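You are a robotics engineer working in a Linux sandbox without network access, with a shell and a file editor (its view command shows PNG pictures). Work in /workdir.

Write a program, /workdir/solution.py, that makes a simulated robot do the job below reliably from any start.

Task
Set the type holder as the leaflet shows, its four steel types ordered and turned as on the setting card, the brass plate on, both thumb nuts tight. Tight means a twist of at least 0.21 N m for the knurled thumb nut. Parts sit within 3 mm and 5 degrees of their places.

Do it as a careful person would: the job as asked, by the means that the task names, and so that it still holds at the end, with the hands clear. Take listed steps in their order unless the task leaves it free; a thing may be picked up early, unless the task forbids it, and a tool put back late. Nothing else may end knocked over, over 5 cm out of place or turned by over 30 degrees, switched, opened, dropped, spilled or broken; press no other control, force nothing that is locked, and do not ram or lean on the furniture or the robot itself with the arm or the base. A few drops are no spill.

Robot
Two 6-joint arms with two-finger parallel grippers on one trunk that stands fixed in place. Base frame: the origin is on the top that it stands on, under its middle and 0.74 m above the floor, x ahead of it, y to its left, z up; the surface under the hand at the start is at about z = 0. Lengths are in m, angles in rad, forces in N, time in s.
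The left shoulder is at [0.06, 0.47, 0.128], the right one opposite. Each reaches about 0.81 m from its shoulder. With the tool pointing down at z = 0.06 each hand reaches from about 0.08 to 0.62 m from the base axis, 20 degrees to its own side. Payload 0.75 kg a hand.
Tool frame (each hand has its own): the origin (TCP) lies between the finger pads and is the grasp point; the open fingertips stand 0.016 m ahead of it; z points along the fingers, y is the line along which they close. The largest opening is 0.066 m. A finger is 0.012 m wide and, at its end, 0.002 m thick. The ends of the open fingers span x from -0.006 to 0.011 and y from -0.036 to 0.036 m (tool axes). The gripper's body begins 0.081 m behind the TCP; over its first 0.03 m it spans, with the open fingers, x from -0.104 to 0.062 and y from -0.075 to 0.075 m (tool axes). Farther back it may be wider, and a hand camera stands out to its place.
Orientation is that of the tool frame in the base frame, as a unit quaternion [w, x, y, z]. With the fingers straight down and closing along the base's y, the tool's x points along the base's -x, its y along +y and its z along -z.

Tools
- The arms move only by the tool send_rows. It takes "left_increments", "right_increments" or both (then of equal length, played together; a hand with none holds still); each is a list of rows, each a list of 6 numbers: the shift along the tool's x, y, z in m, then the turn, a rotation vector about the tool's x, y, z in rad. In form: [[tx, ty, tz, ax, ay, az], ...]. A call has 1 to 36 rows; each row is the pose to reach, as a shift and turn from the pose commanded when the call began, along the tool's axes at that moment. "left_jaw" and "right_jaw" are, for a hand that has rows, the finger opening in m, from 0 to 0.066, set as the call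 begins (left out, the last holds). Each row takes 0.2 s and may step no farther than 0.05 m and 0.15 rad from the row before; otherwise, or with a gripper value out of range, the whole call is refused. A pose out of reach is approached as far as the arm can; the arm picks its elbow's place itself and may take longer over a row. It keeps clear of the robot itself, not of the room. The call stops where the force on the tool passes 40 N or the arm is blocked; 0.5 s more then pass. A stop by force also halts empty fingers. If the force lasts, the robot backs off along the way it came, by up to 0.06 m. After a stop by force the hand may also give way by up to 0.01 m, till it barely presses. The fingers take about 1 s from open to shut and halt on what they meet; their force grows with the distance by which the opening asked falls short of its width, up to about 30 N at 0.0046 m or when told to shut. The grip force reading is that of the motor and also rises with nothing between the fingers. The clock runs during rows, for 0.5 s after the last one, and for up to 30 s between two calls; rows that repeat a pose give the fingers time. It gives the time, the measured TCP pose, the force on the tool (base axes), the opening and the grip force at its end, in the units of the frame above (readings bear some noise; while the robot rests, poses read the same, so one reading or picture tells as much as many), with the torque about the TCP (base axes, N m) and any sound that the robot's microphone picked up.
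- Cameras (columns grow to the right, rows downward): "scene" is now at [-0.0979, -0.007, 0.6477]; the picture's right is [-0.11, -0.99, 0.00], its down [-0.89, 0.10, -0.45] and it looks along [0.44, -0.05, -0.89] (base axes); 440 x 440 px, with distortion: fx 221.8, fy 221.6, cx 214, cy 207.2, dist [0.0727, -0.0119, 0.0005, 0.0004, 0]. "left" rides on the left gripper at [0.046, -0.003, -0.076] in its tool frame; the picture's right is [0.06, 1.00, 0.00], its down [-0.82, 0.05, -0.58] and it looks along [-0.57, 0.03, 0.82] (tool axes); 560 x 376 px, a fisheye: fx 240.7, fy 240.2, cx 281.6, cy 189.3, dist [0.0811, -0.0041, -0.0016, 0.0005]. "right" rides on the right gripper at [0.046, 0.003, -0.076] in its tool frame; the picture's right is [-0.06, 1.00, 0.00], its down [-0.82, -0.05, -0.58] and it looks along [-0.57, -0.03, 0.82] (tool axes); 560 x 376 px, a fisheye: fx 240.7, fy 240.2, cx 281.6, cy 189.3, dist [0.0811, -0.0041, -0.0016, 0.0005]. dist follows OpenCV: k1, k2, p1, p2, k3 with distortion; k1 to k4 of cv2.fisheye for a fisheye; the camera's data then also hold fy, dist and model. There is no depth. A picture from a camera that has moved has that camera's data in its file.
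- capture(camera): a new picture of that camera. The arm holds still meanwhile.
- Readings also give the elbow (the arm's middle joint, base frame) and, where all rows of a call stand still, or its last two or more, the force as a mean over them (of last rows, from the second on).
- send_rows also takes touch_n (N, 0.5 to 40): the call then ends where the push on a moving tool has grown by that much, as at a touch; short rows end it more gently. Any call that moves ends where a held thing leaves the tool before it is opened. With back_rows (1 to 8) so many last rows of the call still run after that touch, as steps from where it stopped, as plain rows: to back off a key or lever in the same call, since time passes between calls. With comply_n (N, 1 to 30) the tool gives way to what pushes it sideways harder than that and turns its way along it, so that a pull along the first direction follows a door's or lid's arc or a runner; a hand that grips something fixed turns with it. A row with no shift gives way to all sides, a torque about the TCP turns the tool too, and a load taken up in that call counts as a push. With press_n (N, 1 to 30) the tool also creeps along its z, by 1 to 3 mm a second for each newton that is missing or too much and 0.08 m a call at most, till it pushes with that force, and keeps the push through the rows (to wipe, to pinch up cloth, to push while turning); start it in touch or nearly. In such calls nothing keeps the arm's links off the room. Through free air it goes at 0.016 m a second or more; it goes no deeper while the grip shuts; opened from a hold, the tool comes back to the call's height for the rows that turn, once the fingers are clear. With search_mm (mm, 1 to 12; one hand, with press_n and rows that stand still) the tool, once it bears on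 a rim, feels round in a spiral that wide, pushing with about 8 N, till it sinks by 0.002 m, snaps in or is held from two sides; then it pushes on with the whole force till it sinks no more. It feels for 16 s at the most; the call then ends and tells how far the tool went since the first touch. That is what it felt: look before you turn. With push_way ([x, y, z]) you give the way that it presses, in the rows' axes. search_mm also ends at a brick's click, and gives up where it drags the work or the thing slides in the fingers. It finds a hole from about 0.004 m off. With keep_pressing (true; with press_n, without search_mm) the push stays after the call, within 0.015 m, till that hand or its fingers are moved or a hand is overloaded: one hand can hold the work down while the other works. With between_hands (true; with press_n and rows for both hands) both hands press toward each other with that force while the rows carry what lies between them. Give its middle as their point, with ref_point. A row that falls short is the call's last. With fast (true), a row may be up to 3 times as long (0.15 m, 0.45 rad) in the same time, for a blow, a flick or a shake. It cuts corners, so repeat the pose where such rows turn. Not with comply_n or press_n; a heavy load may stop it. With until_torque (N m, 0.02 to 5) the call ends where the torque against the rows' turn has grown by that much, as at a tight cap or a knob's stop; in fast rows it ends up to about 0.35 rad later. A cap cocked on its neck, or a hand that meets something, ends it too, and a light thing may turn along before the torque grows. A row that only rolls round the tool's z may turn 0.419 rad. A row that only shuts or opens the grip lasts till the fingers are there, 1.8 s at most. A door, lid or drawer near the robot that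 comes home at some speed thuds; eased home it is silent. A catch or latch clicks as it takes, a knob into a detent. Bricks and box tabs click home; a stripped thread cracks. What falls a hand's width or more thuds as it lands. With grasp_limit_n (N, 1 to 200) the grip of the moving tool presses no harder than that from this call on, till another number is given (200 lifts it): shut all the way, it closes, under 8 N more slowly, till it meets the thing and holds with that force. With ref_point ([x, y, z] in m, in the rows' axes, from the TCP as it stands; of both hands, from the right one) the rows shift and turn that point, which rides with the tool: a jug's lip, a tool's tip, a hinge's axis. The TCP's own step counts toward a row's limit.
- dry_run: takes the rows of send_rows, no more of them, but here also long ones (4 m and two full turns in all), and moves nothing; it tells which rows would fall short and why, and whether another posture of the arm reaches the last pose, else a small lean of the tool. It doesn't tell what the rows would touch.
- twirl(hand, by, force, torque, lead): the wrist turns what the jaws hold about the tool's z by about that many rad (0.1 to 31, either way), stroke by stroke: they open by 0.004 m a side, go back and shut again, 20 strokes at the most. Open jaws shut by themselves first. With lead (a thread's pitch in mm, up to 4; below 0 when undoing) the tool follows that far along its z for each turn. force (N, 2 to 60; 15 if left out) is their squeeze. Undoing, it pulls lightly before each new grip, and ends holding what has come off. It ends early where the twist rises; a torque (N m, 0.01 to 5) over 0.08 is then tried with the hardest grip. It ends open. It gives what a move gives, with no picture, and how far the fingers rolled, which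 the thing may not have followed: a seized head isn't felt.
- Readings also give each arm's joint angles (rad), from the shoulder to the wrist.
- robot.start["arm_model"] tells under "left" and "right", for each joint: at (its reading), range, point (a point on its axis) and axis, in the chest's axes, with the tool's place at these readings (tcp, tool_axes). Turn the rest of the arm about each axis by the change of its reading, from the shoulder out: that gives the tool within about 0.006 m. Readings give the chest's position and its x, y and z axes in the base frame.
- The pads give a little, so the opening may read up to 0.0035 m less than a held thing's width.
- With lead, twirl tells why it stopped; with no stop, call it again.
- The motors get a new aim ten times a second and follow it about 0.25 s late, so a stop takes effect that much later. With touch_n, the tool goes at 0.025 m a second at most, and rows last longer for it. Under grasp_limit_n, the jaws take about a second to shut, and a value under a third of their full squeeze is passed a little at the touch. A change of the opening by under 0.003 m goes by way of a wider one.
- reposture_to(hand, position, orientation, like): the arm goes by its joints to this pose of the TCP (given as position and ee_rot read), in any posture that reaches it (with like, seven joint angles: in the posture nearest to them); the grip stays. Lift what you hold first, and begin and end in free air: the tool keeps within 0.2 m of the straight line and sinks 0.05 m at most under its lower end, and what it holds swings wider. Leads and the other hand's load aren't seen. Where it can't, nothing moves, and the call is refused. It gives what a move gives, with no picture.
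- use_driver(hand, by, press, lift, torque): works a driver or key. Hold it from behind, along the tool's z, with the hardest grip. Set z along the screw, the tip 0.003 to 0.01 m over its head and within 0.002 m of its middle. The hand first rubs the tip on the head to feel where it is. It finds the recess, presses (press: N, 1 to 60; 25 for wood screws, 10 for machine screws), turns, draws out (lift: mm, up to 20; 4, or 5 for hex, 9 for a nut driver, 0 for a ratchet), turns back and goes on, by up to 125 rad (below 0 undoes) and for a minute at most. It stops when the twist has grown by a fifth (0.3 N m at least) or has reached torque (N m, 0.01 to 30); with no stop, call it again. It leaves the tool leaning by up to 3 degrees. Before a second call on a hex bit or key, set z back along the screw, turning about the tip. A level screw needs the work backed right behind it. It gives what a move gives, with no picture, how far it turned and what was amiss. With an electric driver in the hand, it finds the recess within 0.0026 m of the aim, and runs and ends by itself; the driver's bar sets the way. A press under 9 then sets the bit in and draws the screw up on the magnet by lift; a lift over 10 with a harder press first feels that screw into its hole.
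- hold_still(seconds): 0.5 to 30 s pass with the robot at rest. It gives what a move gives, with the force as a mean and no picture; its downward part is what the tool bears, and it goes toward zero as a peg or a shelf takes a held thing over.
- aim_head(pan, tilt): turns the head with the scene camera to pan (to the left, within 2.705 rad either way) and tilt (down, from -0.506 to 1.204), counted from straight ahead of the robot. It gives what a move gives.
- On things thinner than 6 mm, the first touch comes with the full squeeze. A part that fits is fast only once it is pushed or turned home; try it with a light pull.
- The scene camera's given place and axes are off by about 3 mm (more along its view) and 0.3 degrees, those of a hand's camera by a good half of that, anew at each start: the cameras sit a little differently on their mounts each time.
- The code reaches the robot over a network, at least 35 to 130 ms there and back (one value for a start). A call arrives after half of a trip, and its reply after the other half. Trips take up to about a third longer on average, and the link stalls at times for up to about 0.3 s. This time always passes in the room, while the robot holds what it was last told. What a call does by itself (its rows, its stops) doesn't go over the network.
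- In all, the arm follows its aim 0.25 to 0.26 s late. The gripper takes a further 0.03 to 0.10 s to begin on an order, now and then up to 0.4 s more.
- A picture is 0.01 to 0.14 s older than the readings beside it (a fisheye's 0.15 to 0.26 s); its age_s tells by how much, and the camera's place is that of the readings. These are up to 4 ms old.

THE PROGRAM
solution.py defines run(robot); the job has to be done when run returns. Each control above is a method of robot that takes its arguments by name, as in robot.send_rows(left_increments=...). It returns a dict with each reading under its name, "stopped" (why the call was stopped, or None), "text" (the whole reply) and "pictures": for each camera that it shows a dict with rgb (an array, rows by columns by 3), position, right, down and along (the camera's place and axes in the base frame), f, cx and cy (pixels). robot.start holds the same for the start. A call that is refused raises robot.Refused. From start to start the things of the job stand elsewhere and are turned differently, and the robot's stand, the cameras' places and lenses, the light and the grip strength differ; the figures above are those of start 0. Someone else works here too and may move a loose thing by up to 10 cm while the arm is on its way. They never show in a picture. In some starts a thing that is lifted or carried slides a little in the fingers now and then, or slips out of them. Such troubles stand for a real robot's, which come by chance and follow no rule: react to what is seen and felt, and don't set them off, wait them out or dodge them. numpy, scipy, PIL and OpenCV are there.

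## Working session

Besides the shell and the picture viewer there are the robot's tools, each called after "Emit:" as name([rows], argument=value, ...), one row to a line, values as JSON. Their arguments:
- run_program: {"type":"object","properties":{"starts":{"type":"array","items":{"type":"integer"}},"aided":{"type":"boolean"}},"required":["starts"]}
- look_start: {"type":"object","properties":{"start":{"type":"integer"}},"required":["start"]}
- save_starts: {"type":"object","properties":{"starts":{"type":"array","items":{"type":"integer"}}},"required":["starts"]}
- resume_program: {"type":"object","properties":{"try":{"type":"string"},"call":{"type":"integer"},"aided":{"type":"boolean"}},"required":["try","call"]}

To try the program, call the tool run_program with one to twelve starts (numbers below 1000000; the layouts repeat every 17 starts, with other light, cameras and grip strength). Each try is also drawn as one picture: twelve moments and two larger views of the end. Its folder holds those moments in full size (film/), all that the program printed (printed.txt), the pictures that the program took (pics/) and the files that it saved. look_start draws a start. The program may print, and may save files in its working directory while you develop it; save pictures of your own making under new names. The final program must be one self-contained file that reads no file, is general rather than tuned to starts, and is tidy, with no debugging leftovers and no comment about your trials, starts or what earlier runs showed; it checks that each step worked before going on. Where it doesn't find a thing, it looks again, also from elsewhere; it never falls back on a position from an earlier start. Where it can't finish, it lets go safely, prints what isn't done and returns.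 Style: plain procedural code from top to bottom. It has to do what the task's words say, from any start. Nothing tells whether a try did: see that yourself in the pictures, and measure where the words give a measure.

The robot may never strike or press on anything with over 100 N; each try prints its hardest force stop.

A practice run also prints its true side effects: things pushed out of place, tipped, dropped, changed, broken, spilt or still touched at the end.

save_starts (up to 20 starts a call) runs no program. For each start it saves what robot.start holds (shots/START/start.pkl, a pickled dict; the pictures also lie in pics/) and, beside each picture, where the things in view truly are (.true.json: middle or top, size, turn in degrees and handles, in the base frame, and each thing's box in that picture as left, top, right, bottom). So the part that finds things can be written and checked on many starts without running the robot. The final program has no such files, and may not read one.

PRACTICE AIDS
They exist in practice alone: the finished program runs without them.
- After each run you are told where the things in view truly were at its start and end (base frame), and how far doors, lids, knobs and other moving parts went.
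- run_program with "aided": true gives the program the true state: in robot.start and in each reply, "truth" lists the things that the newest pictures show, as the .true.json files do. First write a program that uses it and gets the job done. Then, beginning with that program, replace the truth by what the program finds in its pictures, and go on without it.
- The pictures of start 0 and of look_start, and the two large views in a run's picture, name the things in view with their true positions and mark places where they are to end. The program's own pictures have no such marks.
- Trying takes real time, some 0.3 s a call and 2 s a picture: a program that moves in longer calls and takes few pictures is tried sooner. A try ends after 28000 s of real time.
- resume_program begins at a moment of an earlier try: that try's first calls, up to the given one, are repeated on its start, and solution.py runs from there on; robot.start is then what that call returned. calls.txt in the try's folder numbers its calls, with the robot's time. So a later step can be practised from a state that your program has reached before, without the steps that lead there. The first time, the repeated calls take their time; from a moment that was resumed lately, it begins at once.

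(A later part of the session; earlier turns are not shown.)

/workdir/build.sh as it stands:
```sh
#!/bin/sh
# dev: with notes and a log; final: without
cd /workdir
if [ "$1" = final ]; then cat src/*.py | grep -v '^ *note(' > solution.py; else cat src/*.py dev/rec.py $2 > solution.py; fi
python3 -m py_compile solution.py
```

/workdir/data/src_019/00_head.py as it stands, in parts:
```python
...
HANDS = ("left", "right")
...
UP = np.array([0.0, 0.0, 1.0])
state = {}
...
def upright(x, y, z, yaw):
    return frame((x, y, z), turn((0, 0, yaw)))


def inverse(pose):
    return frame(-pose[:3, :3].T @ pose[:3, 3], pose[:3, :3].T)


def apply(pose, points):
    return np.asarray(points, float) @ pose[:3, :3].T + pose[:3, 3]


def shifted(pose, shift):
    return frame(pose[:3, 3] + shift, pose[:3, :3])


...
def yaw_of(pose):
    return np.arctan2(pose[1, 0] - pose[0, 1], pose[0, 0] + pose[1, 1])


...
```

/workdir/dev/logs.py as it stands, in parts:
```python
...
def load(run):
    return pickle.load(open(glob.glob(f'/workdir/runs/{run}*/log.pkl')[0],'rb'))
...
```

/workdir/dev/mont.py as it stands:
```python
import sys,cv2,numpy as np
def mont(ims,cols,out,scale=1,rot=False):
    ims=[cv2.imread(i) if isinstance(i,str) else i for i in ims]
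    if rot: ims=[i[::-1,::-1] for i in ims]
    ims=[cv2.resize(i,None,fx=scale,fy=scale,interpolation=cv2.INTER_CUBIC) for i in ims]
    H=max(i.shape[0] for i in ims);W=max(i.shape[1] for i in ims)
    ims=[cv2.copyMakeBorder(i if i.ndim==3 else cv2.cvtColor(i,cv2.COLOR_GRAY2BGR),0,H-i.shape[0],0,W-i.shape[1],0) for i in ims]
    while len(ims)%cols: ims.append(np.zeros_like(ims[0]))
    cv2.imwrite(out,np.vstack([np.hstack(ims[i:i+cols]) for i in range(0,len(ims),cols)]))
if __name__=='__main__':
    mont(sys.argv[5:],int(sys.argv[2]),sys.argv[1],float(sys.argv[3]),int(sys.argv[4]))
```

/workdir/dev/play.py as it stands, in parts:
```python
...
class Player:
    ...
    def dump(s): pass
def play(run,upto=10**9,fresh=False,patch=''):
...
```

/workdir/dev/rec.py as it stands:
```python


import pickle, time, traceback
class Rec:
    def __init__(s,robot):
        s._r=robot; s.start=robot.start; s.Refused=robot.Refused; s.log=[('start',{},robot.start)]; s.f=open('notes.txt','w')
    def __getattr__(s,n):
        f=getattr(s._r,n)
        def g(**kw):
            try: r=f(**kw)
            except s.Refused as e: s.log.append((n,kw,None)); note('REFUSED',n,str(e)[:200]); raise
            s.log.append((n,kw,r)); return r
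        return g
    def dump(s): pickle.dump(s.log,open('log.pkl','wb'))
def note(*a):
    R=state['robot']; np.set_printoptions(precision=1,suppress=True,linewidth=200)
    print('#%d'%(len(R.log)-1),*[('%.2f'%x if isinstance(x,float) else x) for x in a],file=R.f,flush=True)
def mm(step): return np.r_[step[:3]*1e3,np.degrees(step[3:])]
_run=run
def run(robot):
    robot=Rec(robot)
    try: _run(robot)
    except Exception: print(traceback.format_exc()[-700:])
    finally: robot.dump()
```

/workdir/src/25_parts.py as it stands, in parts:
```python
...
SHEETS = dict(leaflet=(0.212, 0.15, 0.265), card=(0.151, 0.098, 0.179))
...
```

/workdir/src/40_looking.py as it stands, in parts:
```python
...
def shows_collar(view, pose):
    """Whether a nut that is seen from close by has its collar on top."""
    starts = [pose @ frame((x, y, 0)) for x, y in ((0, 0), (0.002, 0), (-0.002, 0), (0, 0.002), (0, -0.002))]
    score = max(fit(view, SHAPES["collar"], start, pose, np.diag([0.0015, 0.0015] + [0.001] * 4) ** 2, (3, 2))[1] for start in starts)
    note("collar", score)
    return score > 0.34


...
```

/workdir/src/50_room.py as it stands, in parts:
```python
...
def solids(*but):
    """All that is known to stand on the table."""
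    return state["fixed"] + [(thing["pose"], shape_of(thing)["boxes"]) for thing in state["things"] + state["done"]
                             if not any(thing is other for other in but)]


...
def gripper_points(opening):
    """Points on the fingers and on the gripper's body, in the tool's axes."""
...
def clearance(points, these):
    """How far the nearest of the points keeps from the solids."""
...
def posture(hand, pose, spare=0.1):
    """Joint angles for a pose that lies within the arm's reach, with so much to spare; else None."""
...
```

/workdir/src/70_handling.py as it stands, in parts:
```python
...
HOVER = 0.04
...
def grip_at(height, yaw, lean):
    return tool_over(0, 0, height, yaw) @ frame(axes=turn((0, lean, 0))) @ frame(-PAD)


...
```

```bash
cd /workdir && cat dev/play.py; cat dev/pics.py; ls data; python3 - <<'EOF'
import pickle,cv2,numpy as np
ims=[]
for run,calls in (('022_start3',[89,148]),('022_start1',[214,230,171,415])):
    log=pickle.load(open(f'/workdir/runs/{run}/log.pkl','rb'))
    for c in calls:
        p=list(log[c][2]['pictures'].values())[0]['rgb']
        ims.append(cv2.resize(p[120:300,190:370],None,fx=2.6,fy=2.6,interpolation=cv2.INTER_CUBIC))
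im=np.vstack([np.hstack(ims[:3]),np.hstack(ims[3:])])
cv2.imwrite('/workdir/v/a.png',im[:,:,::-1])
EOF
```

```text
"""Replays a try's log through that try's own solution.py (or the present sources), keeping every sighting."""
import sys,os,glob,pickle,io
sys.path.insert(0,'/workdir/dev')
_lib=open('/workdir/dev/lib.py').read()
class End(BaseException): pass
class Player:
    class Refused(Exception): pass
    def __init__(s,log,upto): s.L=log; s.start=log[0][2]; s.i=0; s.upto=upto; s.log=[log[0]]; s.f=io.StringIO()
    def __getattr__(s,n):
        def g(**kw):
            if s.i>=s.upto or s.i+1>=len(s.L): raise End('end')
            if s.L[s.i+1][0]!=n: raise End('mismatch at %d: %s vs %s'%(s.i+1,n,s.L[s.i+1][0]))
            s.i+=1; s.log.append(s.L[s.i])
            if s.L[s.i][2] is None: raise s.Refused()
            return s.L[s.i][2]
        return g
    def dump(s): pass
def play(run,upto=10**9,fresh=False,patch=''):
    d=glob.glob(f'/workdir/runs/{run}*')[0]; G=globals()
    exec(_lib.replace("if f<os.environ.get('UPTO','9')","if False"). replace("cv2.setNumThreads(1)","import cv2,numpy as np; cv2.setNumThreads(1)"),G)
    exec(compile(open('/workdir/solution.py' if fresh else d+'/solution.py').read(),'solution','exec'),G)
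    exec(patch,G)
    G['L']=L=pickle.load(open(d+'/log.pkl','rb')); P=G['P']=Player(L,upto); G['Rec']=lambda r:r; G['S']=S=[]
    f0=G['fit']
    def fit(view,form,pose,expected,doubt,*a,**k):
        r=f0(view,form,pose,expected,doubt,*a,**k)
        name=[n for n,s in SHAPES.items() if s is form]
        S.append(dict(i=P.i,view={k:v for k,v in view.items() if k in('rgb','mask','camera','model','dist','f','fy','cx','cy','hand')},form=form,name=name[0] if name else '?',start=pose,expected=expected,pose=r[0],score=r[1])); return r
    G['fit']=fit
    try: G['run'](P)
    except End as e: print(e)
def show(calls,out='/workdir/v/a.png',cols=4,scale=3,box=60,best=True,names=None,**kw):
    ims=[]
    for i in calls:
        ss=[s for s in S if s['i']==i and (names is None or s['name'] in names)]
        if best: ss=[max([s for s in ss if s['name']==n],key=lambda s:s['score']) for n in dict.fromkeys(s['name'] for s in ss)]
        ims+=[overlay(s['view'],[(s['form'],s['pose'])],scale,box,'%d %s %.2f'%(i,s['name'],s['score']),**kw) for s in ss]
    mont(ims,cols,out)
import pickle,sys,glob,numpy as np,cv2
sys.path.insert(0,'/workdir/dev')
from mont import mont
L=pickle.load(open(glob.glob('/workdir/runs/%s*'%sys.argv[1])[0]+'/log.pkl','rb'))
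ims=[]
for i in map(int,sys.argv[2:]):
    n,kw,r=L[i]; c=kw.get('camera','scene'); im=r['pictures'][c]['rgb'][:,:,::-1]
    im=(255*(im/255.)**0.7).astype(np.uint8)
    im=im.copy() if c=='scene' else im[::-1,::-1].copy()
    cv2.putText(im,str(i),(5,18),0,0.6,(0,0,255),2); ims.append(im)
mont(ims,2 if len(ims)<5 else 3,'/workdir/v/a.png')
S_017_0.pkl
S_017_3.pkl
S_017_5.pkl
S_017_8.pkl
nut_close.pkl
nuts.pkl
nuts_low.pkl
over107.pkl
src_017
src_018
src_019
state42.pkl
```

View /workdir/v/a.png

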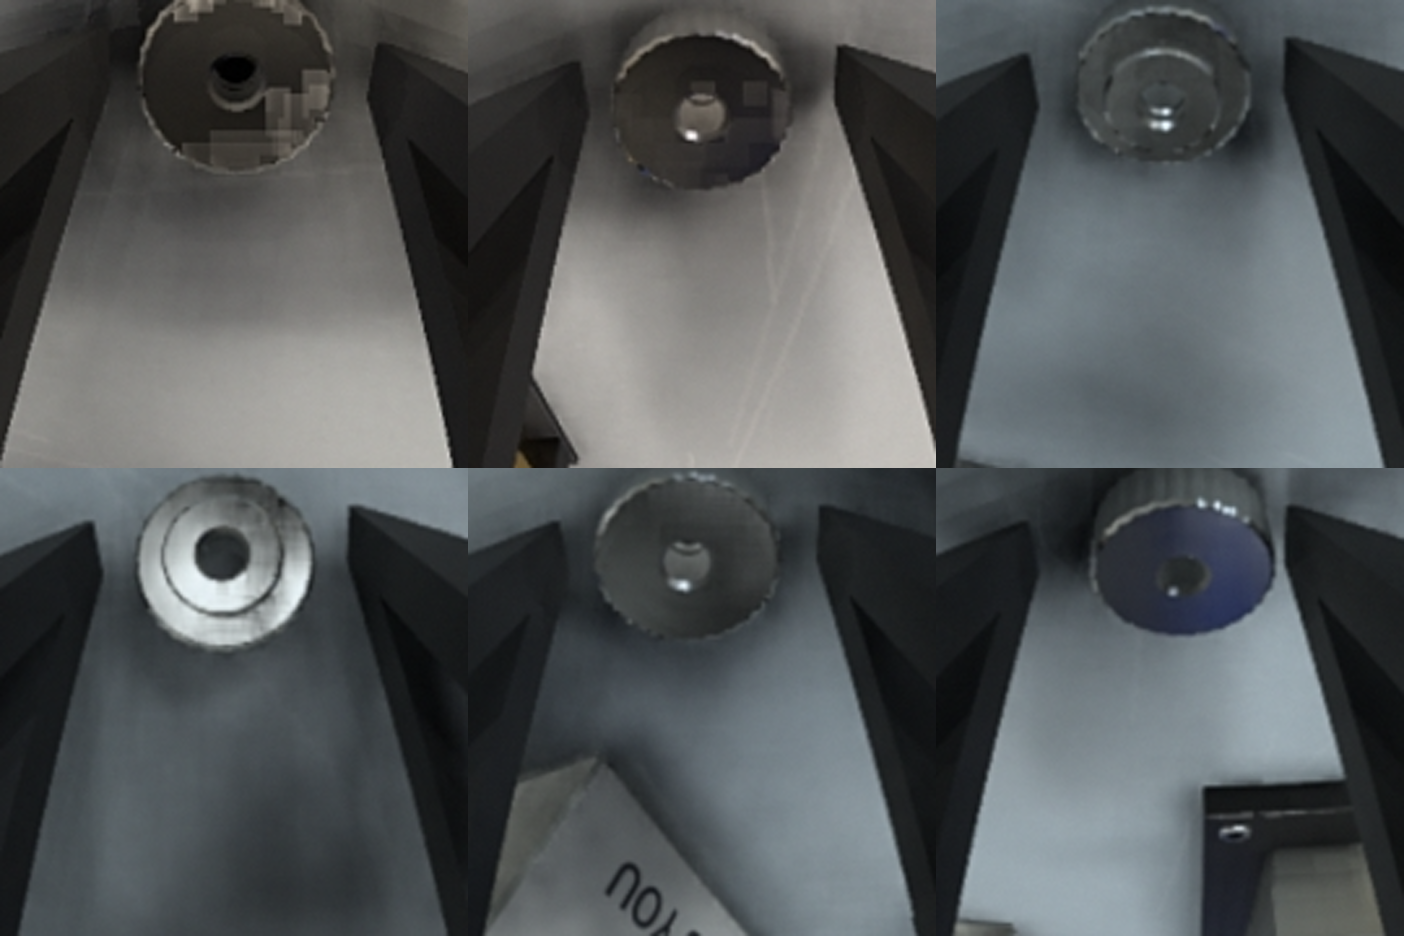

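```bash
cd /workdir && grep -v "dry run" runs/021_start107/notes.txt | grep -E "TROUBLE|take nut|seated nut|tightened|lowered|after|settled" | tail -32 | cut -c1-170; for d in runs/021_*/; do grep -h "seated nut" $d/notes.txt | awk '{printf "%s ", $0; print ""}' | sed 's/.*seated nut//' | tr '\n' ';' | cut -c1-220; echo; done
```

```text
#252 settled [ 0.4  1.4 25.9  0.4 -0.1 -0.2]
#253 lowered [-0.4  0.8 15.4  0.6 -0.  -0.2] [-1.1, 0.9, -1.3]
#254 after [-0.7  0.9  0.3 -0.1  0.1  0.1] [-0.5, -0.4, -0.2]
#255 seen after [-0.5  0.9  0.5 -0.  -0.   0.1]
#269 take nut right direct 0.05 lean 0.00 [ -60.9 -272.9    0. ] [  97.4 -119.2   62. ] 28.00
#295 settled [-0.7 -1.1  9.7  0.1  0.   0.3]
#296 lowered [-1.1 -0.4  7.5  0.5  0.2  0.3] [0.2, -4.3, 14.0]
#296 after [-1.1 -0.4  7.5  0.5  0.2  0.3] [0.2, -4.3, 14.0]
#297 seen after [-0.4 -0.8  8.   0.3  0.1  0.3]
#303 settled [-0.5  0.4 11.5  0.1  0.   0.2]
#304 lowered [-2.2  0.9  1.6  0.4  0.2  0.3] [-0.1, 1.8, 1.4]
#305 after [-2.4  1.1  0.2  0.4  0.2  0. ] [-0.4, 1.6, 4.8]
#306 seen after [-2.4  1.5 -0.5 -0.3 -0.2 -0. ]
#309 seated nut [ 0.1 -0.2  2.8  0.1  0.1  0. ] 0.68
#414 tightened True 38.60 [23.  18.  33.7]
#415 seated nut [-0.5  0.2  0.3  0.  -0.1 -0. ] 0.68
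#438 take nut right direct 0.31 lean 0.00 [ 160. -366.   -0.] [97.2 52.8 62. ] 28.00
#457 TROUBLE the right arm was stopped on its way (stopped in row 11 (right hand): the held thing left the tool; the commanded pose is now the measured one)
#476 take nut right direct 0.08 lean 0.00 [ 161.5 -250.    -0. ] [97.2 52.8 62. ] 28.00
#502 settled [-0.4  1.5 12.1  0.3  0.1  0. ]
#503 lowered [-1.3 -0.4  2.4  0.4  0.2  0.4] [0.2, 2.6, 1.7]
#504 after [-1.3 -0.4  1.9  0.2  0.1 -0.2] [-0.8, -3.4, 2.7]
#505 seen after [-0.8 -0.5  2.1 -0.3 -0.1 -0.3]
#508 seated nut [ 0.1  0.1  5.5 -0.1  0.  -0. ] 0.39
#508 TROUBLE the nut does not sit in its place
#522 take nut left direct 0.03 lean 0.00 [97.2 52.8 67.5] [97.2 52.8 62. ] 28.00
#530 TROUBLE the nut is not where it was
#655 TROUBLE the nut was not found
#660 TROUBLE the left arm was stopped on its way (stopped in row 10 (left hand): the force on the tool passed its limit at 47 N (the readings are from after the stop); th
#764 TROUBLE the nut was not found
#875 TROUBLE the nut was not found
#964 TROUBLE the nut was not found
 [ 0.7  0.8 -0.3 -0.3  0.2  0. ] 0.59 ; [ 0.1 -0.3 -0.6  0.   0.  -0. ] 0.59 ; [ 0.1 -0.2  0.   0.1  0.  -0. ] 0.54 ; [ 0.3  0.5 -1.6 -0.2  0.1  0. ] 0.64 ;

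 [-0.3 -0.1  1.2  0.1 -0.1  0. ] 0.64 ; [-0.5  0.4 -1.  -0.1 -0.2 -0. ] 0.71 ; [ 1.3  0.  -0.7 -0.   0.3 -0. ] 0.77 ; [ 0.1 -0.6 -2.   0.1 -0.  -0. ] 0.75 ;

 [ 0.   0.5  2.4 -0.2  0.  -0. ] 0.58 ; [ 0.  -0.1 -1.9  0.  -0.  -0. ] 0.54 ; [ 0.4  0.1 -1.  -0.   0.1  0. ] 0.53 ; [ 0.7  0.1 -2.4 -0.1  0.2  0. ] 0.62 ;

 [-0.3  0.4  2.5 -0.1 -0.  -0. ] 0.59 ; [ 0.1 -0.1 -0.6  0.   0.   0. ] 0.54 ; [ 0.3 -0.1 -1.   0.1  0.1  0. ] 0.65 ; [ 0.3 -0.  -0.5 -0.   0.1 -0. ] 0.63 ;

 [ 0.3 -0.1  2.   0.   0.   0. ] 0.52 ; [ 0.5  0.5  3.2 -0.2  0.2  0. ] 0.63 ; [ 0.5 -0.2  3.4 -0.   0.1  0. ] 0.49 ; [ 0.5 -0.6  1.3  0.1  0.1 -0. ] 0.48 ;

 [ 0.3 -0.5 -2.   0.1  0.1  0. ] 0.58 ; [ 0.4 -0.3  4.1  0.1  0.2  0. ] 0.55 ; [ 0.5  0.5  0.7 -0.1  0.1 -0. ] 0.57 ; [ 0.6  0.3  1.5 -0.1  0.1 -0. ] 0.57 ;

 [-0.1  0.5  3.  -0.2  0.  -0. ] 0.54 ; [-0.2 -0.1 -2.8 -0.  -0.1 -0. ] 0.69 ; [ 0.4 -0.1  2.4 -0.   0.1 -0. ] 0.66 ; [ 0.1 -0.6 -1.   0.2  0.   0. ] 0.72 ;

 [ 0.1 -0.2  2.8  0.1  0.1  0. ] 0.68 ; [-0.5  0.2  0.3  0.  -0.1 -0. ] 0.68 ; [ 0.1  0.1  5.5 -0.1  0.  -0. ] 0.39 ;

 [-0.3  0.4  2.6 -0.1 -0.  -0. ] 0.55 ; [-0.  -0.1 -1.3  0.  -0.  -0. ] 0.58 ; [-0.5 -0.2  2.   0.  -0.1  0. ] 0.54 ; [-0.   0.2 -0.8 -0.   0.   0. ] 0.70 ;

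 [ 0.3  0.4  3.9 -0.1  0.1 -0. ] 0.53 ; [ 0.  -0.1 -3.  -0.  -0.  -0. ] 0.54 ; [ 0.4 -0.3  0.8  0.   0.2  0. ] 0.68 ; [ 0.4 -0.3  1.2  0.1  0.1  0. ] 0.50 ;

 [ 0.5 -0.4  1.8  0.1  0.1 -0. ] 0.48 ; [ 0.4 -0.1  0.2  0.   0.1 -0. ] 0.57 ; [ 0.7 -0.4  0.5  0.1  0.2 -0. ] 0.51 ; [ 0.4 -0.4  3.   0.1  0.1 -0. ] 0.64 ;

 [-0.5  0.3  2.1 -0.1 -0.1 -0. ] 0.56 ; [-0.1 -0.3 -1.1  0.1 -0.1  0. ] 0.68 ; [-0.6  0.3  1.8 -0.1 -0.1 -0. ] 0.51 ; [-0.1  0.4 -0.2 -0.1 -0.  -0. ] 0.66 ;
```

```bash
cd /workdir && sed -i 's/return score > 0.34/return score > 0.41/' src/40_looking.py && ./build.sh dev && cp -r src data/src_023 && cat > dev/sum.py <<'EOF'
"""One line a try: troubles, final places of the parts against the holder, twists."""
import sys,glob,re
for d in sorted(glob.glob('/workdir/runs/%s_*'%sys.argv[1]),key=lambda d:int(d.split('start')[1])):
    try: n=open(d+'/notes.txt').read().split('\n')
    except FileNotFoundError: n=[]
    p=open(d+'/printed.txt').read().strip().split('\n')
    tw=[re.sub(r'\s+',' ',l.split('tightened')[1]) for l in n if 'tightened' in l]
    co=[l.split('collar')[1].strip() for l in n if ' collar' in l]
    print(d.split('/')[-1],p[-1][:60],'|',';'.join(tw),'| collar',*co)
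    for l in n:
        if 'TROUBLE' in l or 'REFUSED' in l: print('     ',l[:150])
EOF
```

```text
(no output)
```

Emit:
run_program(starts=[111,112,113,114,115,116,117,118,119,120,121,122])

```text
start 111: the program ran to its end; ended at 957 s after 591 calls; force stops 0; side effects: none; picture: runs/023_start111/film.png
truly, at the start (base frame, m): steel type middle [0.168, 0.045, 0.021], turned 96.0 degrees; steel type middle [0.329, 0.076, 0.021], turned 94.0 degrees; steel type middle [0.384, 0.236, 0.021], turned 6.0 degrees; steel type middle [0.263, 0.353, 0.021], turned 21.0 degrees; brass retaining plate middle [0.213, -0.29, 0.017], turned -90.0 degrees; knurled thumb nut middle [0.074, -0.046, 0.008], turned -96.0 degrees; knurled thumb nut middle [0.064, -0.265, 0.008], turned -142.0 degrees; type holder leaflet middle [0.472, -0.241, 0.133], turned -103.0 degrees; setting card middle [0.518, 0.241, 0.089], turned -105.0 degrees
truly, at the end (base frame, m): steel type middle [0.248, -0.069, 0.045], turned -90.0 degrees; steel type middle [0.248, -0.043, 0.045], turned -90.0 degrees; steel type middle [0.248, -0.017, 0.045], turned -90.0 degrees; steel type middle [0.248, 0.009, 0.045], turned -90.0 degrees; brass retaining plate middle [0.248, -0.03, 0.053], turned -90.0 degrees; knurled thumb nut middle [0.248, -0.115, 0.064], turned 147.0 degrees; knurled thumb nut middle [0.248, 0.055, 0.064], turned -170.0 degrees; type holder leaflet middle [0.472, -0.241, 0.133], turned -103.0 degrees; setting card middle [0.518, 0.241, 0.089], turned -105.0 degrees
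Trouble: the nut is not where it was.
Done.

start 112: the program ran to its end; ended at 917 s after 559 calls; force stops 0; side effects: none; picture: runs/023_start112/film.png
truly, at the start (base frame, m): steel type middle [0.365, 0.126, 0.021], turned -141.0 degrees; steel type middle [0.353, 0.041, 0.021], turned 162.0 degrees; steel type middle [0.038, 0.265, 0.021], turned -13.0 degrees; steel type middle [0.327, 0.236, 0.021], turned -142.0 degrees; brass retaining plate middle [0.213, -0.24, 0.017], turned -90.0 degrees; knurled thumb nut middle [0.361, -0.008, 0.008], turned 132.0 degrees; knurled thumb nut middle [0.277, -0.179, 0.008], turned -153.0 degrees; type holder leaflet middle [0.478, -0.265, 0.133], turned -89.0 degrees; setting card middle [0.59, 0.14, 0.089], turned -86.0 degrees
truly, at the end (base frame, m): steel type middle [0.248, -0.019, 0.045], turned -90.0 degrees; steel type middle [0.248, 0.007, 0.045], turned -90.0 degrees; steel type middle [0.248, 0.033, 0.045], turned -90.0 degrees; steel type middle [0.248, 0.059, 0.045], turned -90.0 degrees; brass retaining plate middle [0.248, 0.021, 0.053], turned -90.0 degrees; knurled thumb nut middle [0.248, 0.105, 0.064], turned 162.0 degrees; knurled thumb nut middle [0.248, -0.065, 0.064], turned 177.0 degrees; type holder leaflet middle [0.478, -0.265, 0.133], turned -89.0 degrees
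Done.

start 113: the program ran to its end; ended at 1024 s after 631 calls; force stops 0; side effects: none; picture: runs/023_start113/film.png
truly, at the start (base frame, m): steel type middle [0.268, 0.332, 0.021], turned 80.0 degrees; steel type middle [0.247, 0.055, 0.021], turned 89.0 degrees; steel type middle [0.001, 0.27, 0.021], turned 180.0 degrees; steel type middle [0.069, 0.189, 0.021], turned -15.0 degrees; brass retaining plate middle [0.113, -0.19, 0.017], turned -90.0 degrees; knurled thumb nut middle [0.178, -0.236, 0.008], turned 150.0 degrees; knurled thumb nut middle [0.279, -0.254, 0.008], turned -56.0 degrees; type holder leaflet middle [0.46, -0.128, 0.133], turned -83.0 degrees; setting card middle [0.4, 0.275, 0.089], turned -82.0 degrees
truly, at the end (base frame, m): steel type middle [0.148, 0.031, 0.045], turned -90.0 degrees; steel type middle [0.148, 0.057, 0.045], turned -90.0 degrees; steel type middle [0.148, 0.083, 0.045], turned -90.0 degrees; steel type middle [0.148, 0.109, 0.045], turned -90.0 degrees; brass retaining plate middle [0.147, 0.069, 0.053], turned -90.0 degrees; knurled thumb nut middle [0.148, -0.015, 0.064], turned 149.0 degrees; knurled thumb nut middle [0.148, 0.155, 0.064], turned -119.0 degrees; setting card middle [0.4, 0.275, 0.089], turned -82.0 degrees
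Trouble: the nut is not where it was.
Done.

start 114: the program ran to its end; ended at 1121 s after 729 calls; force stops 0; side effects: none; picture: runs/023_start114/film.png
truly, at the start (base frame, m): steel type middle [0.386, 0.083, 0.021], turned -16.0 degrees; steel type middle [0.273, 0.223, 0.009], turned 110.0 degrees; steel type middle [0.306, 0.217, 0.021], turned -178.0 degrees; steel type middle [0.357, 0.397, 0.021], turned 35.0 degrees; brass retaining plate middle [0.213, -0.19, 0.017], turned -90.0 degrees; knurled thumb nut middle [0.345, 0.149, 0.008], turned -118.0 degrees; knurled thumb nut middle [0.33, -0.035, 0.008], turned -155.0 degrees; type holder leaflet middle [0.546, -0.12, 0.133], turned -92.0 degrees; setting card middle [0.557, 0.318, 0.089], turned -79.0 degrees
truly, at the end (base frame, m): steel type middle [0.248, 0.031, 0.045], turned -90.0 degrees; steel type middle [0.248, 0.057, 0.045], turned -90.0 degrees; steel type middle [0.248, 0.083, 0.045], turned -90.0 degrees; steel type middle [0.248, 0.109, 0.045], turned -90.0 degrees; brass retaining plate middle [0.247, 0.07, 0.053], turned -90.0 degrees; knurled thumb nut middle [0.248, 0.155, 0.064], turned 78.0 degrees; knurled thumb nut middle [0.248, -0.015, 0.064], turned -152.0 degrees; setting card middle [0.557, 0.318, 0.089], turned -79.0 degrees
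Trouble: the left arm was stopped on its way (stopped in row 3 (left hand): the held thing left the tool; the commanded pose is now the measured one).
Trouble: the nut has slipped out of the fingers.
Done.

start 115: the program ran to its end; ended at 975 s after 589 calls; force stops 0; side effects: none; picture: runs/023_start115/film.png
truly, at the start (base frame, m): steel type middle [0.039, 0.247, 0.021], turned 151.0 degrees; steel type middle [0.373, -0.056, 0.021], turned 167.0 degrees; steel type middle [0.413, 0.059, 0.021], turned 134.0 degrees; steel type middle [0.427, 0.4, 0.021], turned -175.0 degrees; brass retaining plate middle [0.263, -0.19, 0.017], turned -90.0 degrees; knurled thumb nut middle [0.386, -0.309, 0.008], turned 7.0 degrees; knurled thumb nut middle [0.423, -0.015, 0.008], turned -2.0 degrees; type holder leaflet middle [0.586, -0.146, 0.133], turned -98.0 degrees; setting card middle [0.553, 0.304, 0.089], turned -91.0 degrees
truly, at the end (base frame, m): steel type middle [0.298, 0.031, 0.045], turned -90.0 degrees; steel type middle [0.298, 0.057, 0.045], turned -90.0 degrees; steel type middle [0.298, 0.083, 0.045], turned -90.0 degrees; steel type middle [0.298, 0.109, 0.045], turned -90.0 degrees; brass retaining plate middle [0.298, 0.069, 0.053], turned -90.0 degrees; knurled thumb nut middle [0.298, 0.155, 0.064], turned 39.0 degrees; knurled thumb nut middle [0.298, -0.015, 0.064], turned -29.0 degrees; setting card middle [0.553, 0.304, 0.089], turned -91.0 degrees
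Done.

start 116: the program ran to its end; ended at 917 s after 573 calls; force stops 0; side effects: none; picture: runs/023_start116/film.png
truly, at the start (base frame, m): steel type middle [0.016, 0.266, 0.021], turned 98.0 degrees; steel type middle [0.38, -0.104, 0.021], turned 177.0 degrees; steel type middle [0.135, 0.237, 0.021], turned -56.0 degrees; steel type middle [0.167, 0.177, 0.021], turned 121.0 degrees; brass retaining plate middle [0.213, -0.24, 0.017], turned -90.0 degrees; knurled thumb nut middle [0.052, -0.183, 0.008], turned 25.0 degrees; knurled thumb nut middle [0.377, 0.01, 0.008], turned 92.0 degrees; setting card middle [0.425, 0.284, 0.089], turned -113.0 degrees; type holder leaflet middle [0.548, -0.244, 0.133], turned -82.0 degrees
truly, at the end (base frame, m): steel type middle [0.248, -0.019, 0.045], turned -90.0 degrees; steel type middle [0.248, 0.007, 0.045], turned -90.0 degrees; steel type middle [0.248, 0.033, 0.045], turned -90.0 degrees; steel type middle [0.248, 0.059, 0.045], turned -90.0 degrees; brass retaining plate middle [0.247, 0.019, 0.053], turned -90.0 degrees; knurled thumb nut middle [0.248, 0.105, 0.064], turned 176.0 degrees; knurled thumb nut middle [0.248, -0.065, 0.064], turned 63.0 degrees; setting card middle [0.425, 0.284, 0.089], turned -113.0 degrees; type holder leaflet middle [0.548, -0.244, 0.133], turned -82.0 degrees
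Done.

start 117: the program ran to its end; ended at 919 s after 589 calls; force stops 0; side effects: none; picture: runs/023_start117/film.png
truly, at the start (base frame, m): steel type middle [0.31, 0.477, 0.021], turned -45.0 degrees; steel type middle [0.305, 0.246, 0.021], turned -110.0 degrees; steel type middle [0.095, 0.122, 0.021], turned -29.0 degrees; steel type middle [0.266, 0.099, 0.021], turned -173.0 degrees; brass retaining plate middle [0.163, -0.14, 0.017], turned -90.0 degrees; knurled thumb nut middle [0.326, 0.148, 0.008], turned 82.0 degrees; knurled thumb nut middle [0.296, -0.089, 0.008], turned 109.0 degrees; type holder leaflet middle [0.474, -0.077, 0.133], turned -90.0 degrees; setting card middle [0.485, 0.307, 0.089], turned -97.0 degrees
truly, at the end (base frame, m): steel type middle [0.198, 0.081, 0.045], turned -90.0 degrees; steel type middle [0.198, 0.107, 0.045], turned -90.0 degrees; steel type middle [0.198, 0.133, 0.045], turned -90.0 degrees; steel type middle [0.198, 0.159, 0.045], turned -90.0 degrees; brass retaining plate middle [0.199, 0.12, 0.053], turned -90.0 degrees; knurled thumb nut middle [0.198, 0.205, 0.064], turned 50.0 degrees; knurled thumb nut middle [0.198, 0.035, 0.064], turned 50.0 degrees; setting card middle [0.485, 0.307, 0.089], turned -97.0 degrees
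Done.

start 118: the program ran to its end; ended at 1001 s after 626 calls; force stops 0; side effects: none; picture: runs/023_start118/film.png
truly, at the start (base frame, m): steel type middle [0.318, 0.118, 0.021], turned -121.0 degrees; steel type middle [0.299, 0.013, 0.021], turned -134.0 degrees; steel type middle [0.347, 0.048, 0.021], turned 73.0 degrees; steel type middle [0.362, 0.155, 0.021], turned -84.0 degrees; brass retaining plate middle [0.163, -0.24, 0.017], turned -90.0 degrees; knurled thumb nut middle [0.282, -0.132, 0.008], turned -13.0 degrees; knurled thumb nut middle [0.051, -0.164, 0.008], turned 169.0 degrees; type holder leaflet middle [0.471, -0.275, 0.133], turned -97.0 degrees; setting card middle [0.52, 0.197, 0.089], turned -75.0 degrees
truly, at the end (base frame, m): steel type middle [0.198, -0.019, 0.045], turned -90.0 degrees; steel type middle [0.198, 0.007, 0.045], turned -90.0 degrees; steel type middle [0.198, 0.033, 0.045], turned -90.0 degrees; steel type middle [0.198, 0.059, 0.045], turned -90.0 degrees; brass retaining plate middle [0.199, 0.021, 0.053], turned -90.0 degrees; knurled thumb nut middle [0.198, -0.065, 0.064], turned -12.0 degrees; knurled thumb nut middle [0.198, 0.105, 0.064], turned 18.0 degrees; type holder leaflet middle [0.471, -0.275, 0.133], turned -97.0 degrees
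Trouble: the fingers do not get around the nut.
Done.

start 119: the program ran to its end; ended at 979 s after 619 calls; force stops 0; side effects: none; picture: runs/023_start119/film.png
truly, at the start (base frame, m): steel type middle [0.134, -0.033, 0.021], turned -50.0 degrees; steel type middle [0.126, 0.262, 0.021], turned 37.0 degrees; steel type middle [0.141, 0.088, 0.021], turned 11.0 degrees; steel type middle [0.176, 0.005, 0.021], turned 179.0 degrees; brass retaining plate middle [0.213, -0.29, 0.017], turned -90.0 degrees; knurled thumb nut middle [0.302, -0.286, 0.008], turned 73.0 degrees; knurled thumb nut middle [0.333, -0.058, 0.008], turned -88.0 degrees; type holder leaflet middle [0.511, -0.22, 0.133], turned -85.0 degrees; setting card middle [0.522, 0.2, 0.089], turned -73.0 degrees
truly, at the end (base frame, m): steel type middle [0.248, -0.069, 0.045], turned -90.0 degrees; steel type middle [0.248, -0.043, 0.045], turned -90.0 degrees; steel type middle [0.248, -0.017, 0.045], turned -89.0 degrees; steel type middle [0.248, 0.009, 0.045], turned -90.0 degrees; brass retaining plate middle [0.248, -0.03, 0.053], turned -90.0 degrees; knurled thumb nut middle [0.248, 0.055, 0.064], turned 142.0 degrees; knurled thumb nut middle [0.248, -0.115, 0.064], turned -108.0 degrees; type holder leaflet middle [0.511, -0.22, 0.133], turned -85.0 degrees
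Done.

start 120: the program ran to its end; ended at 916 s after 567 calls; force stops 0; side effects: none; picture: runs/023_start120/film.png
truly, at the start (base frame, m): steel type middle [0.153, 0.047, 0.021], turned 79.0 degrees; steel type middle [0.339, 0.211, 0.021], turned 65.0 degrees; steel type middle [0.285, 0.131, 0.021], turned 165.0 degrees; steel type middle [0.335, 0.096, 0.021], turned -69.0 degrees; brass retaining plate middle [0.212, -0.29, 0.017], turned -91.0 degrees; knurled thumb nut middle [0.336, -0.046, 0.008], turned 18.0 degrees; knurled thumb nut middle [0.29, -0.38, 0.008], turned -18.0 degrees; type holder leaflet middle [0.539, -0.273, 0.133], turned -83.0 degrees; setting card middle [0.468, 0.126, 0.089], turned -97.0 degrees
truly, at the end (base frame, m): steel type middle [0.248, -0.069, 0.045], turned -90.0 degrees; steel type middle [0.248, -0.043, 0.045], turned -90.0 degrees; steel type middle [0.248, -0.017, 0.045], turned -90.0 degrees; steel type middle [0.248, 0.009, 0.045], turned -90.0 degrees; brass retaining plate middle [0.248, -0.031, 0.053], turned -90.0 degrees; knurled thumb nut middle [0.248, -0.115, 0.064], turned -44.0 degrees; knurled thumb nut middle [0.248, 0.055, 0.064], turned -1.0 degrees; type holder leaflet middle [0.539, -0.273, 0.133], turned -83.0 degrees
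Done.

start 121: the program ran to its end; ended at 1066 s after 643 calls; force stops 0; side effects: none; picture: runs/023_start121/film.png
truly, at the start (base frame, m): steel type middle [0.157, 0.091, 0.021], turned -68.0 degrees; steel type middle [0.348, 0.16, 0.021], turned -179.0 degrees; steel type middle [0.085, 0.223, 0.021], turned 44.0 degrees; steel type middle [0.274, 0.516, 0.021], turned 60.0 degrees; brass retaining plate middle [0.213, -0.14, 0.017], turned -90.0 degrees; knurled thumb nut middle [0.132, -0.14, 0.008], turned -102.0 degrees; knurled thumb nut middle [0.273, -0.185, 0.008], turned -81.0 degrees; type holder leaflet middle [0.462, -0.129, 0.133], turned -99.0 degrees; setting card middle [0.538, 0.3, 0.089], turned -91.0 degrees
truly, at the end (base frame, m): steel type middle [0.248, 0.081, 0.045], turned -90.0 degrees; steel type middle [0.248, 0.107, 0.045], turned -90.0 degrees; steel type middle [0.248, 0.133, 0.045], turned -90.0 degrees; steel type middle [0.248, 0.159, 0.045], turned -90.0 degrees; brass retaining plate middle [0.248, 0.119, 0.053], turned -90.0 degrees; knurled thumb nut middle [0.248, 0.035, 0.064], turned -129.0 degrees; knurled thumb nut middle [0.248, 0.205, 0.064], turned -81.0 degrees; setting card middle [0.538, 0.3, 0.089], turned -91.0 degrees
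Trouble: the nut is not where it was.
Done.

start 122: the program ran to its end; ended at 835 s after 511 calls; force stops 0; side effects: none; picture: runs/023_start122/film.png
truly, at the start (base frame, m): steel type middle [0.34, 0.423, 0.021], turned -147.0 degrees; steel type middle [0.127, 0.008, 0.021], turned -97.0 degrees; steel type middle [0.345, 0.313, 0.021], turned 132.0 degrees; steel type middle [0.299, 0.225, 0.021], turned -5.0 degrees; brass retaining plate middle [0.163, -0.19, 0.017], turned -90.0 degrees; knurled thumb nut middle [0.37, 0.128, 0.008], turned -130.0 degrees; knurled thumb nut middle [0.085, -0.233, 0.008], turned 109.0 degrees; setting card middle [0.491, 0.354, 0.089], turned -109.0 degrees; type holder leaflet middle [0.46, -0.129, 0.133], turned -86.0 degrees
truly, at the end (base frame, m): steel type middle [0.198, 0.031, 0.045], turned -90.0 degrees; steel type middle [0.198, 0.057, 0.045], turned -90.0 degrees; steel type middle [0.198, 0.083, 0.045], turned -90.0 degrees; steel type middle [0.198, 0.109, 0.045], turned -90.0 degrees; brass retaining plate middle [0.198, 0.07, 0.053], turned -90.0 degrees; knurled thumb nut middle [0.46, 0.133, 0.008], turned -146.0 degrees; knurled thumb nut middle [0.198, -0.015, 0.064], turned 76.0 degrees; setting card middle [0.491, 0.354, 0.089], turned -109.0 degrees
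Trouble: the nut is not where it was.
Trouble: no hand can grip the nut.
Trouble: no hand can grip the nut.
Trouble: no hand can grip the nut.
Trouble: no hand can grip the nut.
Trouble: no hand can grip the nut.
Trouble: no hand can grip the nut.
Trouble: no hand can grip the nut.
Trouble: no hand can grip the nut.
Trouble: no hand can grip the nut.
Trouble: no hand can grip the nut.
Not done: screwing the left nut on tight.
```

```bash
cd /workdir; python3 dev/sum.py 023; grep -v "dry run" runs/023_start122/notes.txt | tail -42 | head -24 | cut -c1-170; grep "dry run" runs/023_start122/notes.txt | tail -3
```

```text
023_start111 Done. |  True 38.03 [26.5 26.2]; True 38.90 [27.7 37.3] | collar 0.15 0.17
      #278 TROUBLE the nut is not where it was
023_start112 Done. |  True 38.19 [32.7 31.7]; True 37.95 [28.7 33.7] | collar 0.08 0.09
023_start113 Done. |  True 38.49 [34.5 31.2]; True 38.34 [33.3 28.7] | collar 0.14 0.14 0.14
      #428 TROUBLE the nut is not where it was
023_start114 Done. |  True 38.28 [33.3 32.7]; True 37.96 [32.7 32.7] | collar 0.13 0.10 0.11
      #278 TROUBLE the left arm was stopped on its way (stopped in row 3 (left hand): the held thing left the tool; the commanded pose is now the measured o
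      #577 TROUBLE the nut has slipped out of the fingers
023_start115 Done. |  True 38.11 [34.3 32.3]; True 38.48 [30.7 33.7] | collar 0.01 0.06 0.05
023_start116 Done. |  True 38.42 [33.3 34.3]; True 38.51 [26.8 32.5] | collar 0.03 0.35
023_start117 Done. |  True 39.45 [33. 35.]; True 38.17 [21.3 34.7] | collar 0.09 0.09
023_start118 Done. |  True 38.30 [35.3 32.7]; True 38.19 [36.5 33.2] | collar 0.12 0.24 0.13 0.13
      #430 TROUBLE the fingers do not get around the nut
023_start119 Done. |  True 38.81 [28.7 18. ]; True 43.92 [19.3 26. 20.3] | collar 0.14 0.08
023_start120 Done. |  True 38.39 [29. 37.]; True 38.45 [18.3 33. ] | collar 0.06 0.11
023_start121 Done. |  True 38.25 [32. 33.3]; True 38.45 [33.2 33.2] | collar 0.06 0.14 0.09
      #306 TROUBLE the nut is not where it was
023_start122 Not done: screwing the left nut on tight. |  True 38.13 [35.3 35.3] | collar 0.25
      #267 TROUBLE the nut is not where it was
      #431 TROUBLE no hand can grip the nut
      #440 TROUBLE no hand can grip the nut
      #447 TROUBLE no hand can grip the nut
      #454 TROUBLE no hand can grip the nut
      #461 TROUBLE no hand can grip the nut
      #468 TROUBLE no hand can grip the nut
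      #475 TROUBLE no hand can grip the nut
      #482 TROUBLE no hand can grip the nut
      #501 TROUBLE no hand can grip the nut
      #509 TROUBLE no hand can grip the nut
#493 survey [68.5  0.6  0. ]
#494 spot [26.2 26.2  0. ] type 0.51 False
#494 spot [ 161.8 -121.7    0. ] fallen 0.49 False
#494 spot [-42.1  23.2   0. ] nut 0.62 False
#494 spot [41.5 45.7  0. ] fallen 0.29 True
#494 spot [ 20.3 -38.7   0. ] fallen 0.55 False
#494 spot [ 34.3 -21.7  -0. ] type 0.58 False
#494 spot [66.2 36.5 -0. ] fallen 0.15 True
#494 spot [148.7   4.2   0. ] nut 0.05 True
#494 spot [147.8 -26.   -0. ] nut 0.06 True
#494 spot [239.6 -22.9  -0. ] nut 0.43 False
#494 spot [-75.8  31.3  -0. ] fallen 0.14 True
#494 spot [151.6  90.6  -0. ] fallen 0.09 True
#496 survey [328.5   1.2   0. ]
#497 spot [461.3 137.6  -0. ] nut 0.64 True
#501 examine [461.3 137.6  -0. ] nut 0.78 7 0.75
#501 spot [ 171.1 -124.9    0. ] fallen 0.51 False
#501 spot [356.1  64.1   0. ] fallen 0.45 False
#501 spot [413.8  78.2   0. ] fallen 0.33 False
#501 spot [ 167.3 -125.8   -0. ] fallen 0.55 False
#501 spot [235.9 -31.7  -0. ] nut 0.29 False
#501 spot [457.8 144.9   0. ] fallen 0.25 False
#501 spot [252.   28.7  -0. ] type 0.10 True
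#501 spot [235.9 -31.9  -0. ] nut 0.28 False
```

View /workdir/runs/023_start122/film.png

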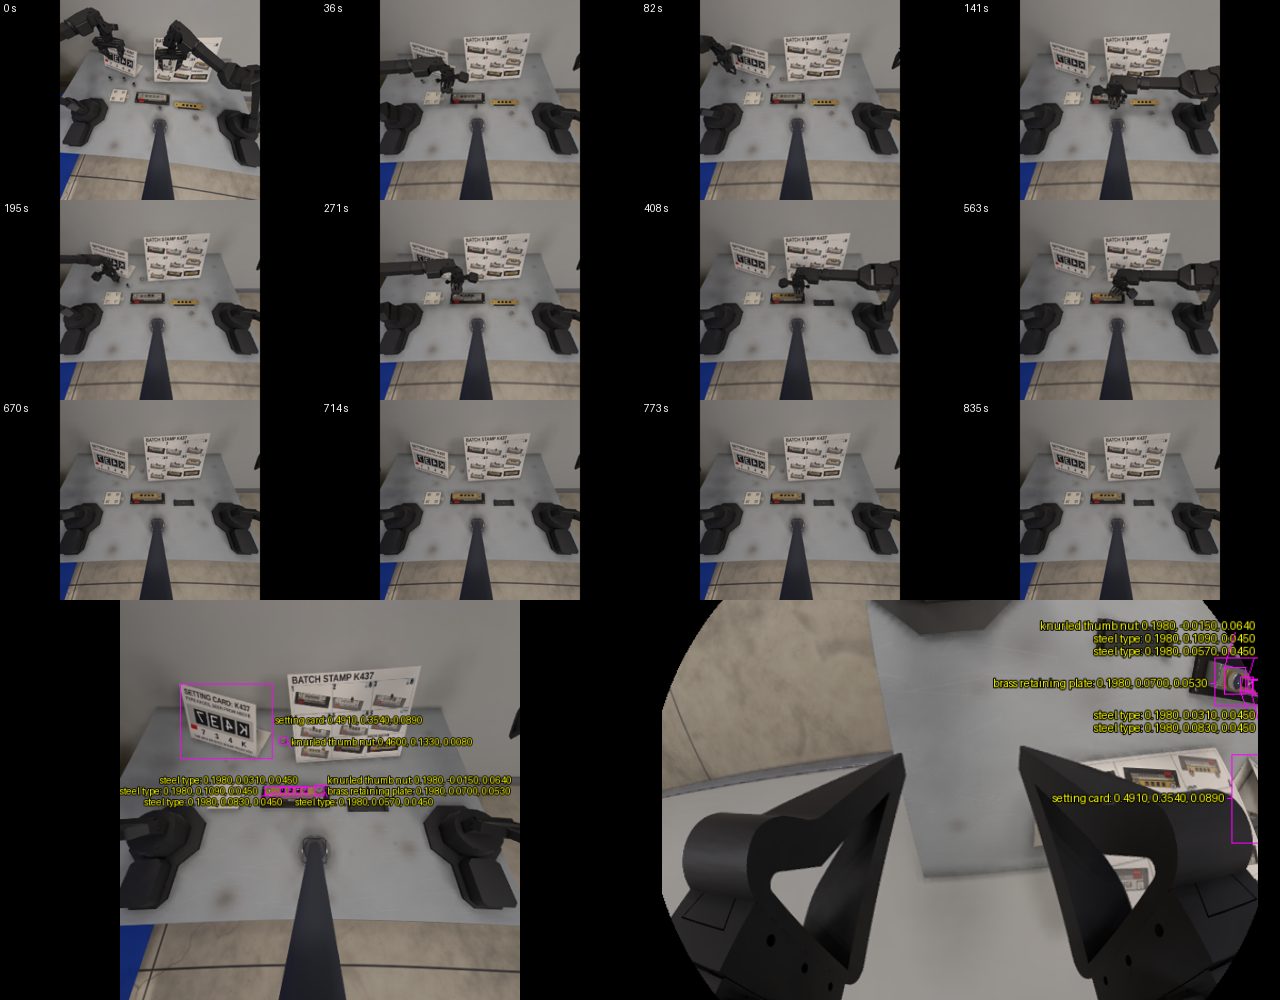

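```bash
cd /workdir && cat > /tmp/p122.py <<'EOF'
exec(open('/workdir/dev/play.py').read())
play('023_start122',439)
import pickle
st={k:v for k,v in state.items() if k!='robot'}
pickle.dump(st,open('/workdir/data/state122.pkl','wb'))
print([(t['name'],t['pose'][:3,3].round(3)) for t in state['things']])
for n in SHEETS: print(n,state[n][:3,3].round(3),np.degrees(yaw_of(state[n])))
EOF
time python3 /tmp/p122.py; grep -E "^#(43[0-9]|440) " runs/023_start122/notes.txt | cut -c1-200 | head -30
```

```text
Trouble: the nut is not where it was.
Trouble: no hand can grip the nut.
end
[]
leaflet [ 0.4 -0.1  0. ] 5.307383245826196
card [0.4 0.4 0. ] -19.955364524695863
#430 tightened True 38.13 [35.3 35.3]
#431 holder [-0.9  1.9  0.1  0.1 -0.5  0.1] 0.65
#431 seated nut [-0.6  0.2 -1.1 -0.  -0.2  0. ] 0.77
#431 TROUBLE no hand can grip the nut
#431 search 1 0
#436 spot [449.8 130.7  -0. ] fallen 0.40 True
#440 examine [449.8 130.7  -0. ] nut 0.81 7 0.66
#440 spot [ 87.2 362.9  -0. ] fallen 0.23 False
#440 spot [356.1 356.4  -0. ] fallen 0.15 True
#440 spot [  16.8 -298.5    0. ] fallen 0.12 True
#440 spot [  31.3 -253.4   -0. ] nut 0.12 True
#440 spot [  16.8 -298.5    0. ] fallen 0.12 True
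#440 spot [318.5 325.5   0. ] fallen 0.12 True
#440 spot [341.6 348.4  -0. ] nut 0.15 True
#440 spot [368.6  85.5   0. ] type 0.27 False
#440 spot [ 228.9 -409.2    0. ] type 0.07 True
#440 spot [306.8 482.    0. ] fallen 0.07 True
#440 spot [ 146.8 -374.1   -0. ] fallen 0.12 True
#440 TROUBLE no hand can grip the nut
#440 search 1 0
real	0m55.726s
user	0m54.428s
sys	0m1.115s
```

```bash
cd /workdir && cat > /tmp/q122.py <<'EOF'
import pickle,glob
for f in sorted(glob.glob('/workdir/src/*.py')): exec(open(f).read())
def note(*a): pass
state.update(pickle.load(open('/workdir/data/state122.pkl','rb')))
np.set_printoptions(precision=3,suppress=True,linewidth=200)
for n in SHEETS: print(n,state[n][:3,3],np.degrees(yaw_of(state[n])))
pose=upright(0.46,0.133,0,0); thing=dict(name='nut',pose=pose); state['things']=[thing]
around=[s for s in solids(thing)]
res=[]
for hand in HANDS:
  for yaw in np.arange(48)*np.pi/24:
    for lean in np.arange(-1.25,1.26,0.125):
        g=grip_at(0.008,yaw,lean); p=pose@g
        pts=apply(p,gripper_points(0.036))
        ok=posture(hand,p) is not None and posture(hand,shifted(p,HOVER*UP)) is not None
        if not ok: continue
        room=clearance(np.vstack([pts+z*UP for z in (0.004,0.02,HOVER)]),around)
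        body=clearance(pts[apply(inverse(p),pts)[:,2]<-0.07],around)
        res.append((min(room,body-0.009),hand,np.degrees(yaw),lean,pts[:,2].min(),room,body))
res.sort(key=lambda r:-r[0])
print(len(res))
for r in res[:14]: print(r[1],np.array([r[0],*r[2:]]))
print('small leans')
for r in [r for r in res if abs(r[3])<0.51][:8]: print(r[1],np.array([r[0],*r[2:]]))
EOF
python3 /tmp/q122.py
```

```text
leaflet [ 0.367 -0.136  0.   ] 5.307383245826196
card [0.425 0.379 0.   ] -19.955364524695863
734
left [ -0.005 352.5    -1.125  -0.013   0.006   0.004]
left [ -0.006 172.5     1.125  -0.049   0.005   0.003]
left [ -0.006 172.5     1.     -0.032   0.004   0.003]
left [ -0.007 352.5    -1.      0.001   0.004   0.002]
left [ -0.008 345.     -1.25   -0.027   0.001   0.001]
left [ -0.008 165.      1.25   -0.065   0.001   0.001]
left [ -0.009 165.      1.125  -0.049   0.001   0.   ]
left [ -0.009 345.     -1.125  -0.013   0.001  -0.   ]
left [ -0.01  165.      1.     -0.032  -0.001  -0.001]
left [ -0.011 345.     -1.      0.001  -0.002  -0.002]
left [ -0.011 352.5    -1.25   -0.027   0.     -0.002]
left [ -0.011 165.      0.875  -0.015  -0.002  -0.002]
left [ -0.012 345.     -0.875   0.001  -0.003  -0.003]
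left [ -0.012 172.5     1.25   -0.065  -0.001  -0.003]
small leans
left [ -0.019 157.5     0.5     0.002  -0.01   -0.01 ]
left [ -0.02  337.5    -0.5     0.002  -0.011  -0.011]
left [ -0.024 165.      0.5     0.002  -0.013  -0.015]
left [ -0.025 150.      0.375   0.002  -0.015  -0.016]
left [ -0.025 330.     -0.5     0.002  -0.016  -0.016]
left [ -0.026 150.      0.5     0.002  -0.017  -0.017]
left [ -0.026 157.5     0.375   0.002  -0.015  -0.017]
left [ -0.026 330.     -0.375   0.002  -0.017  -0.017]
```

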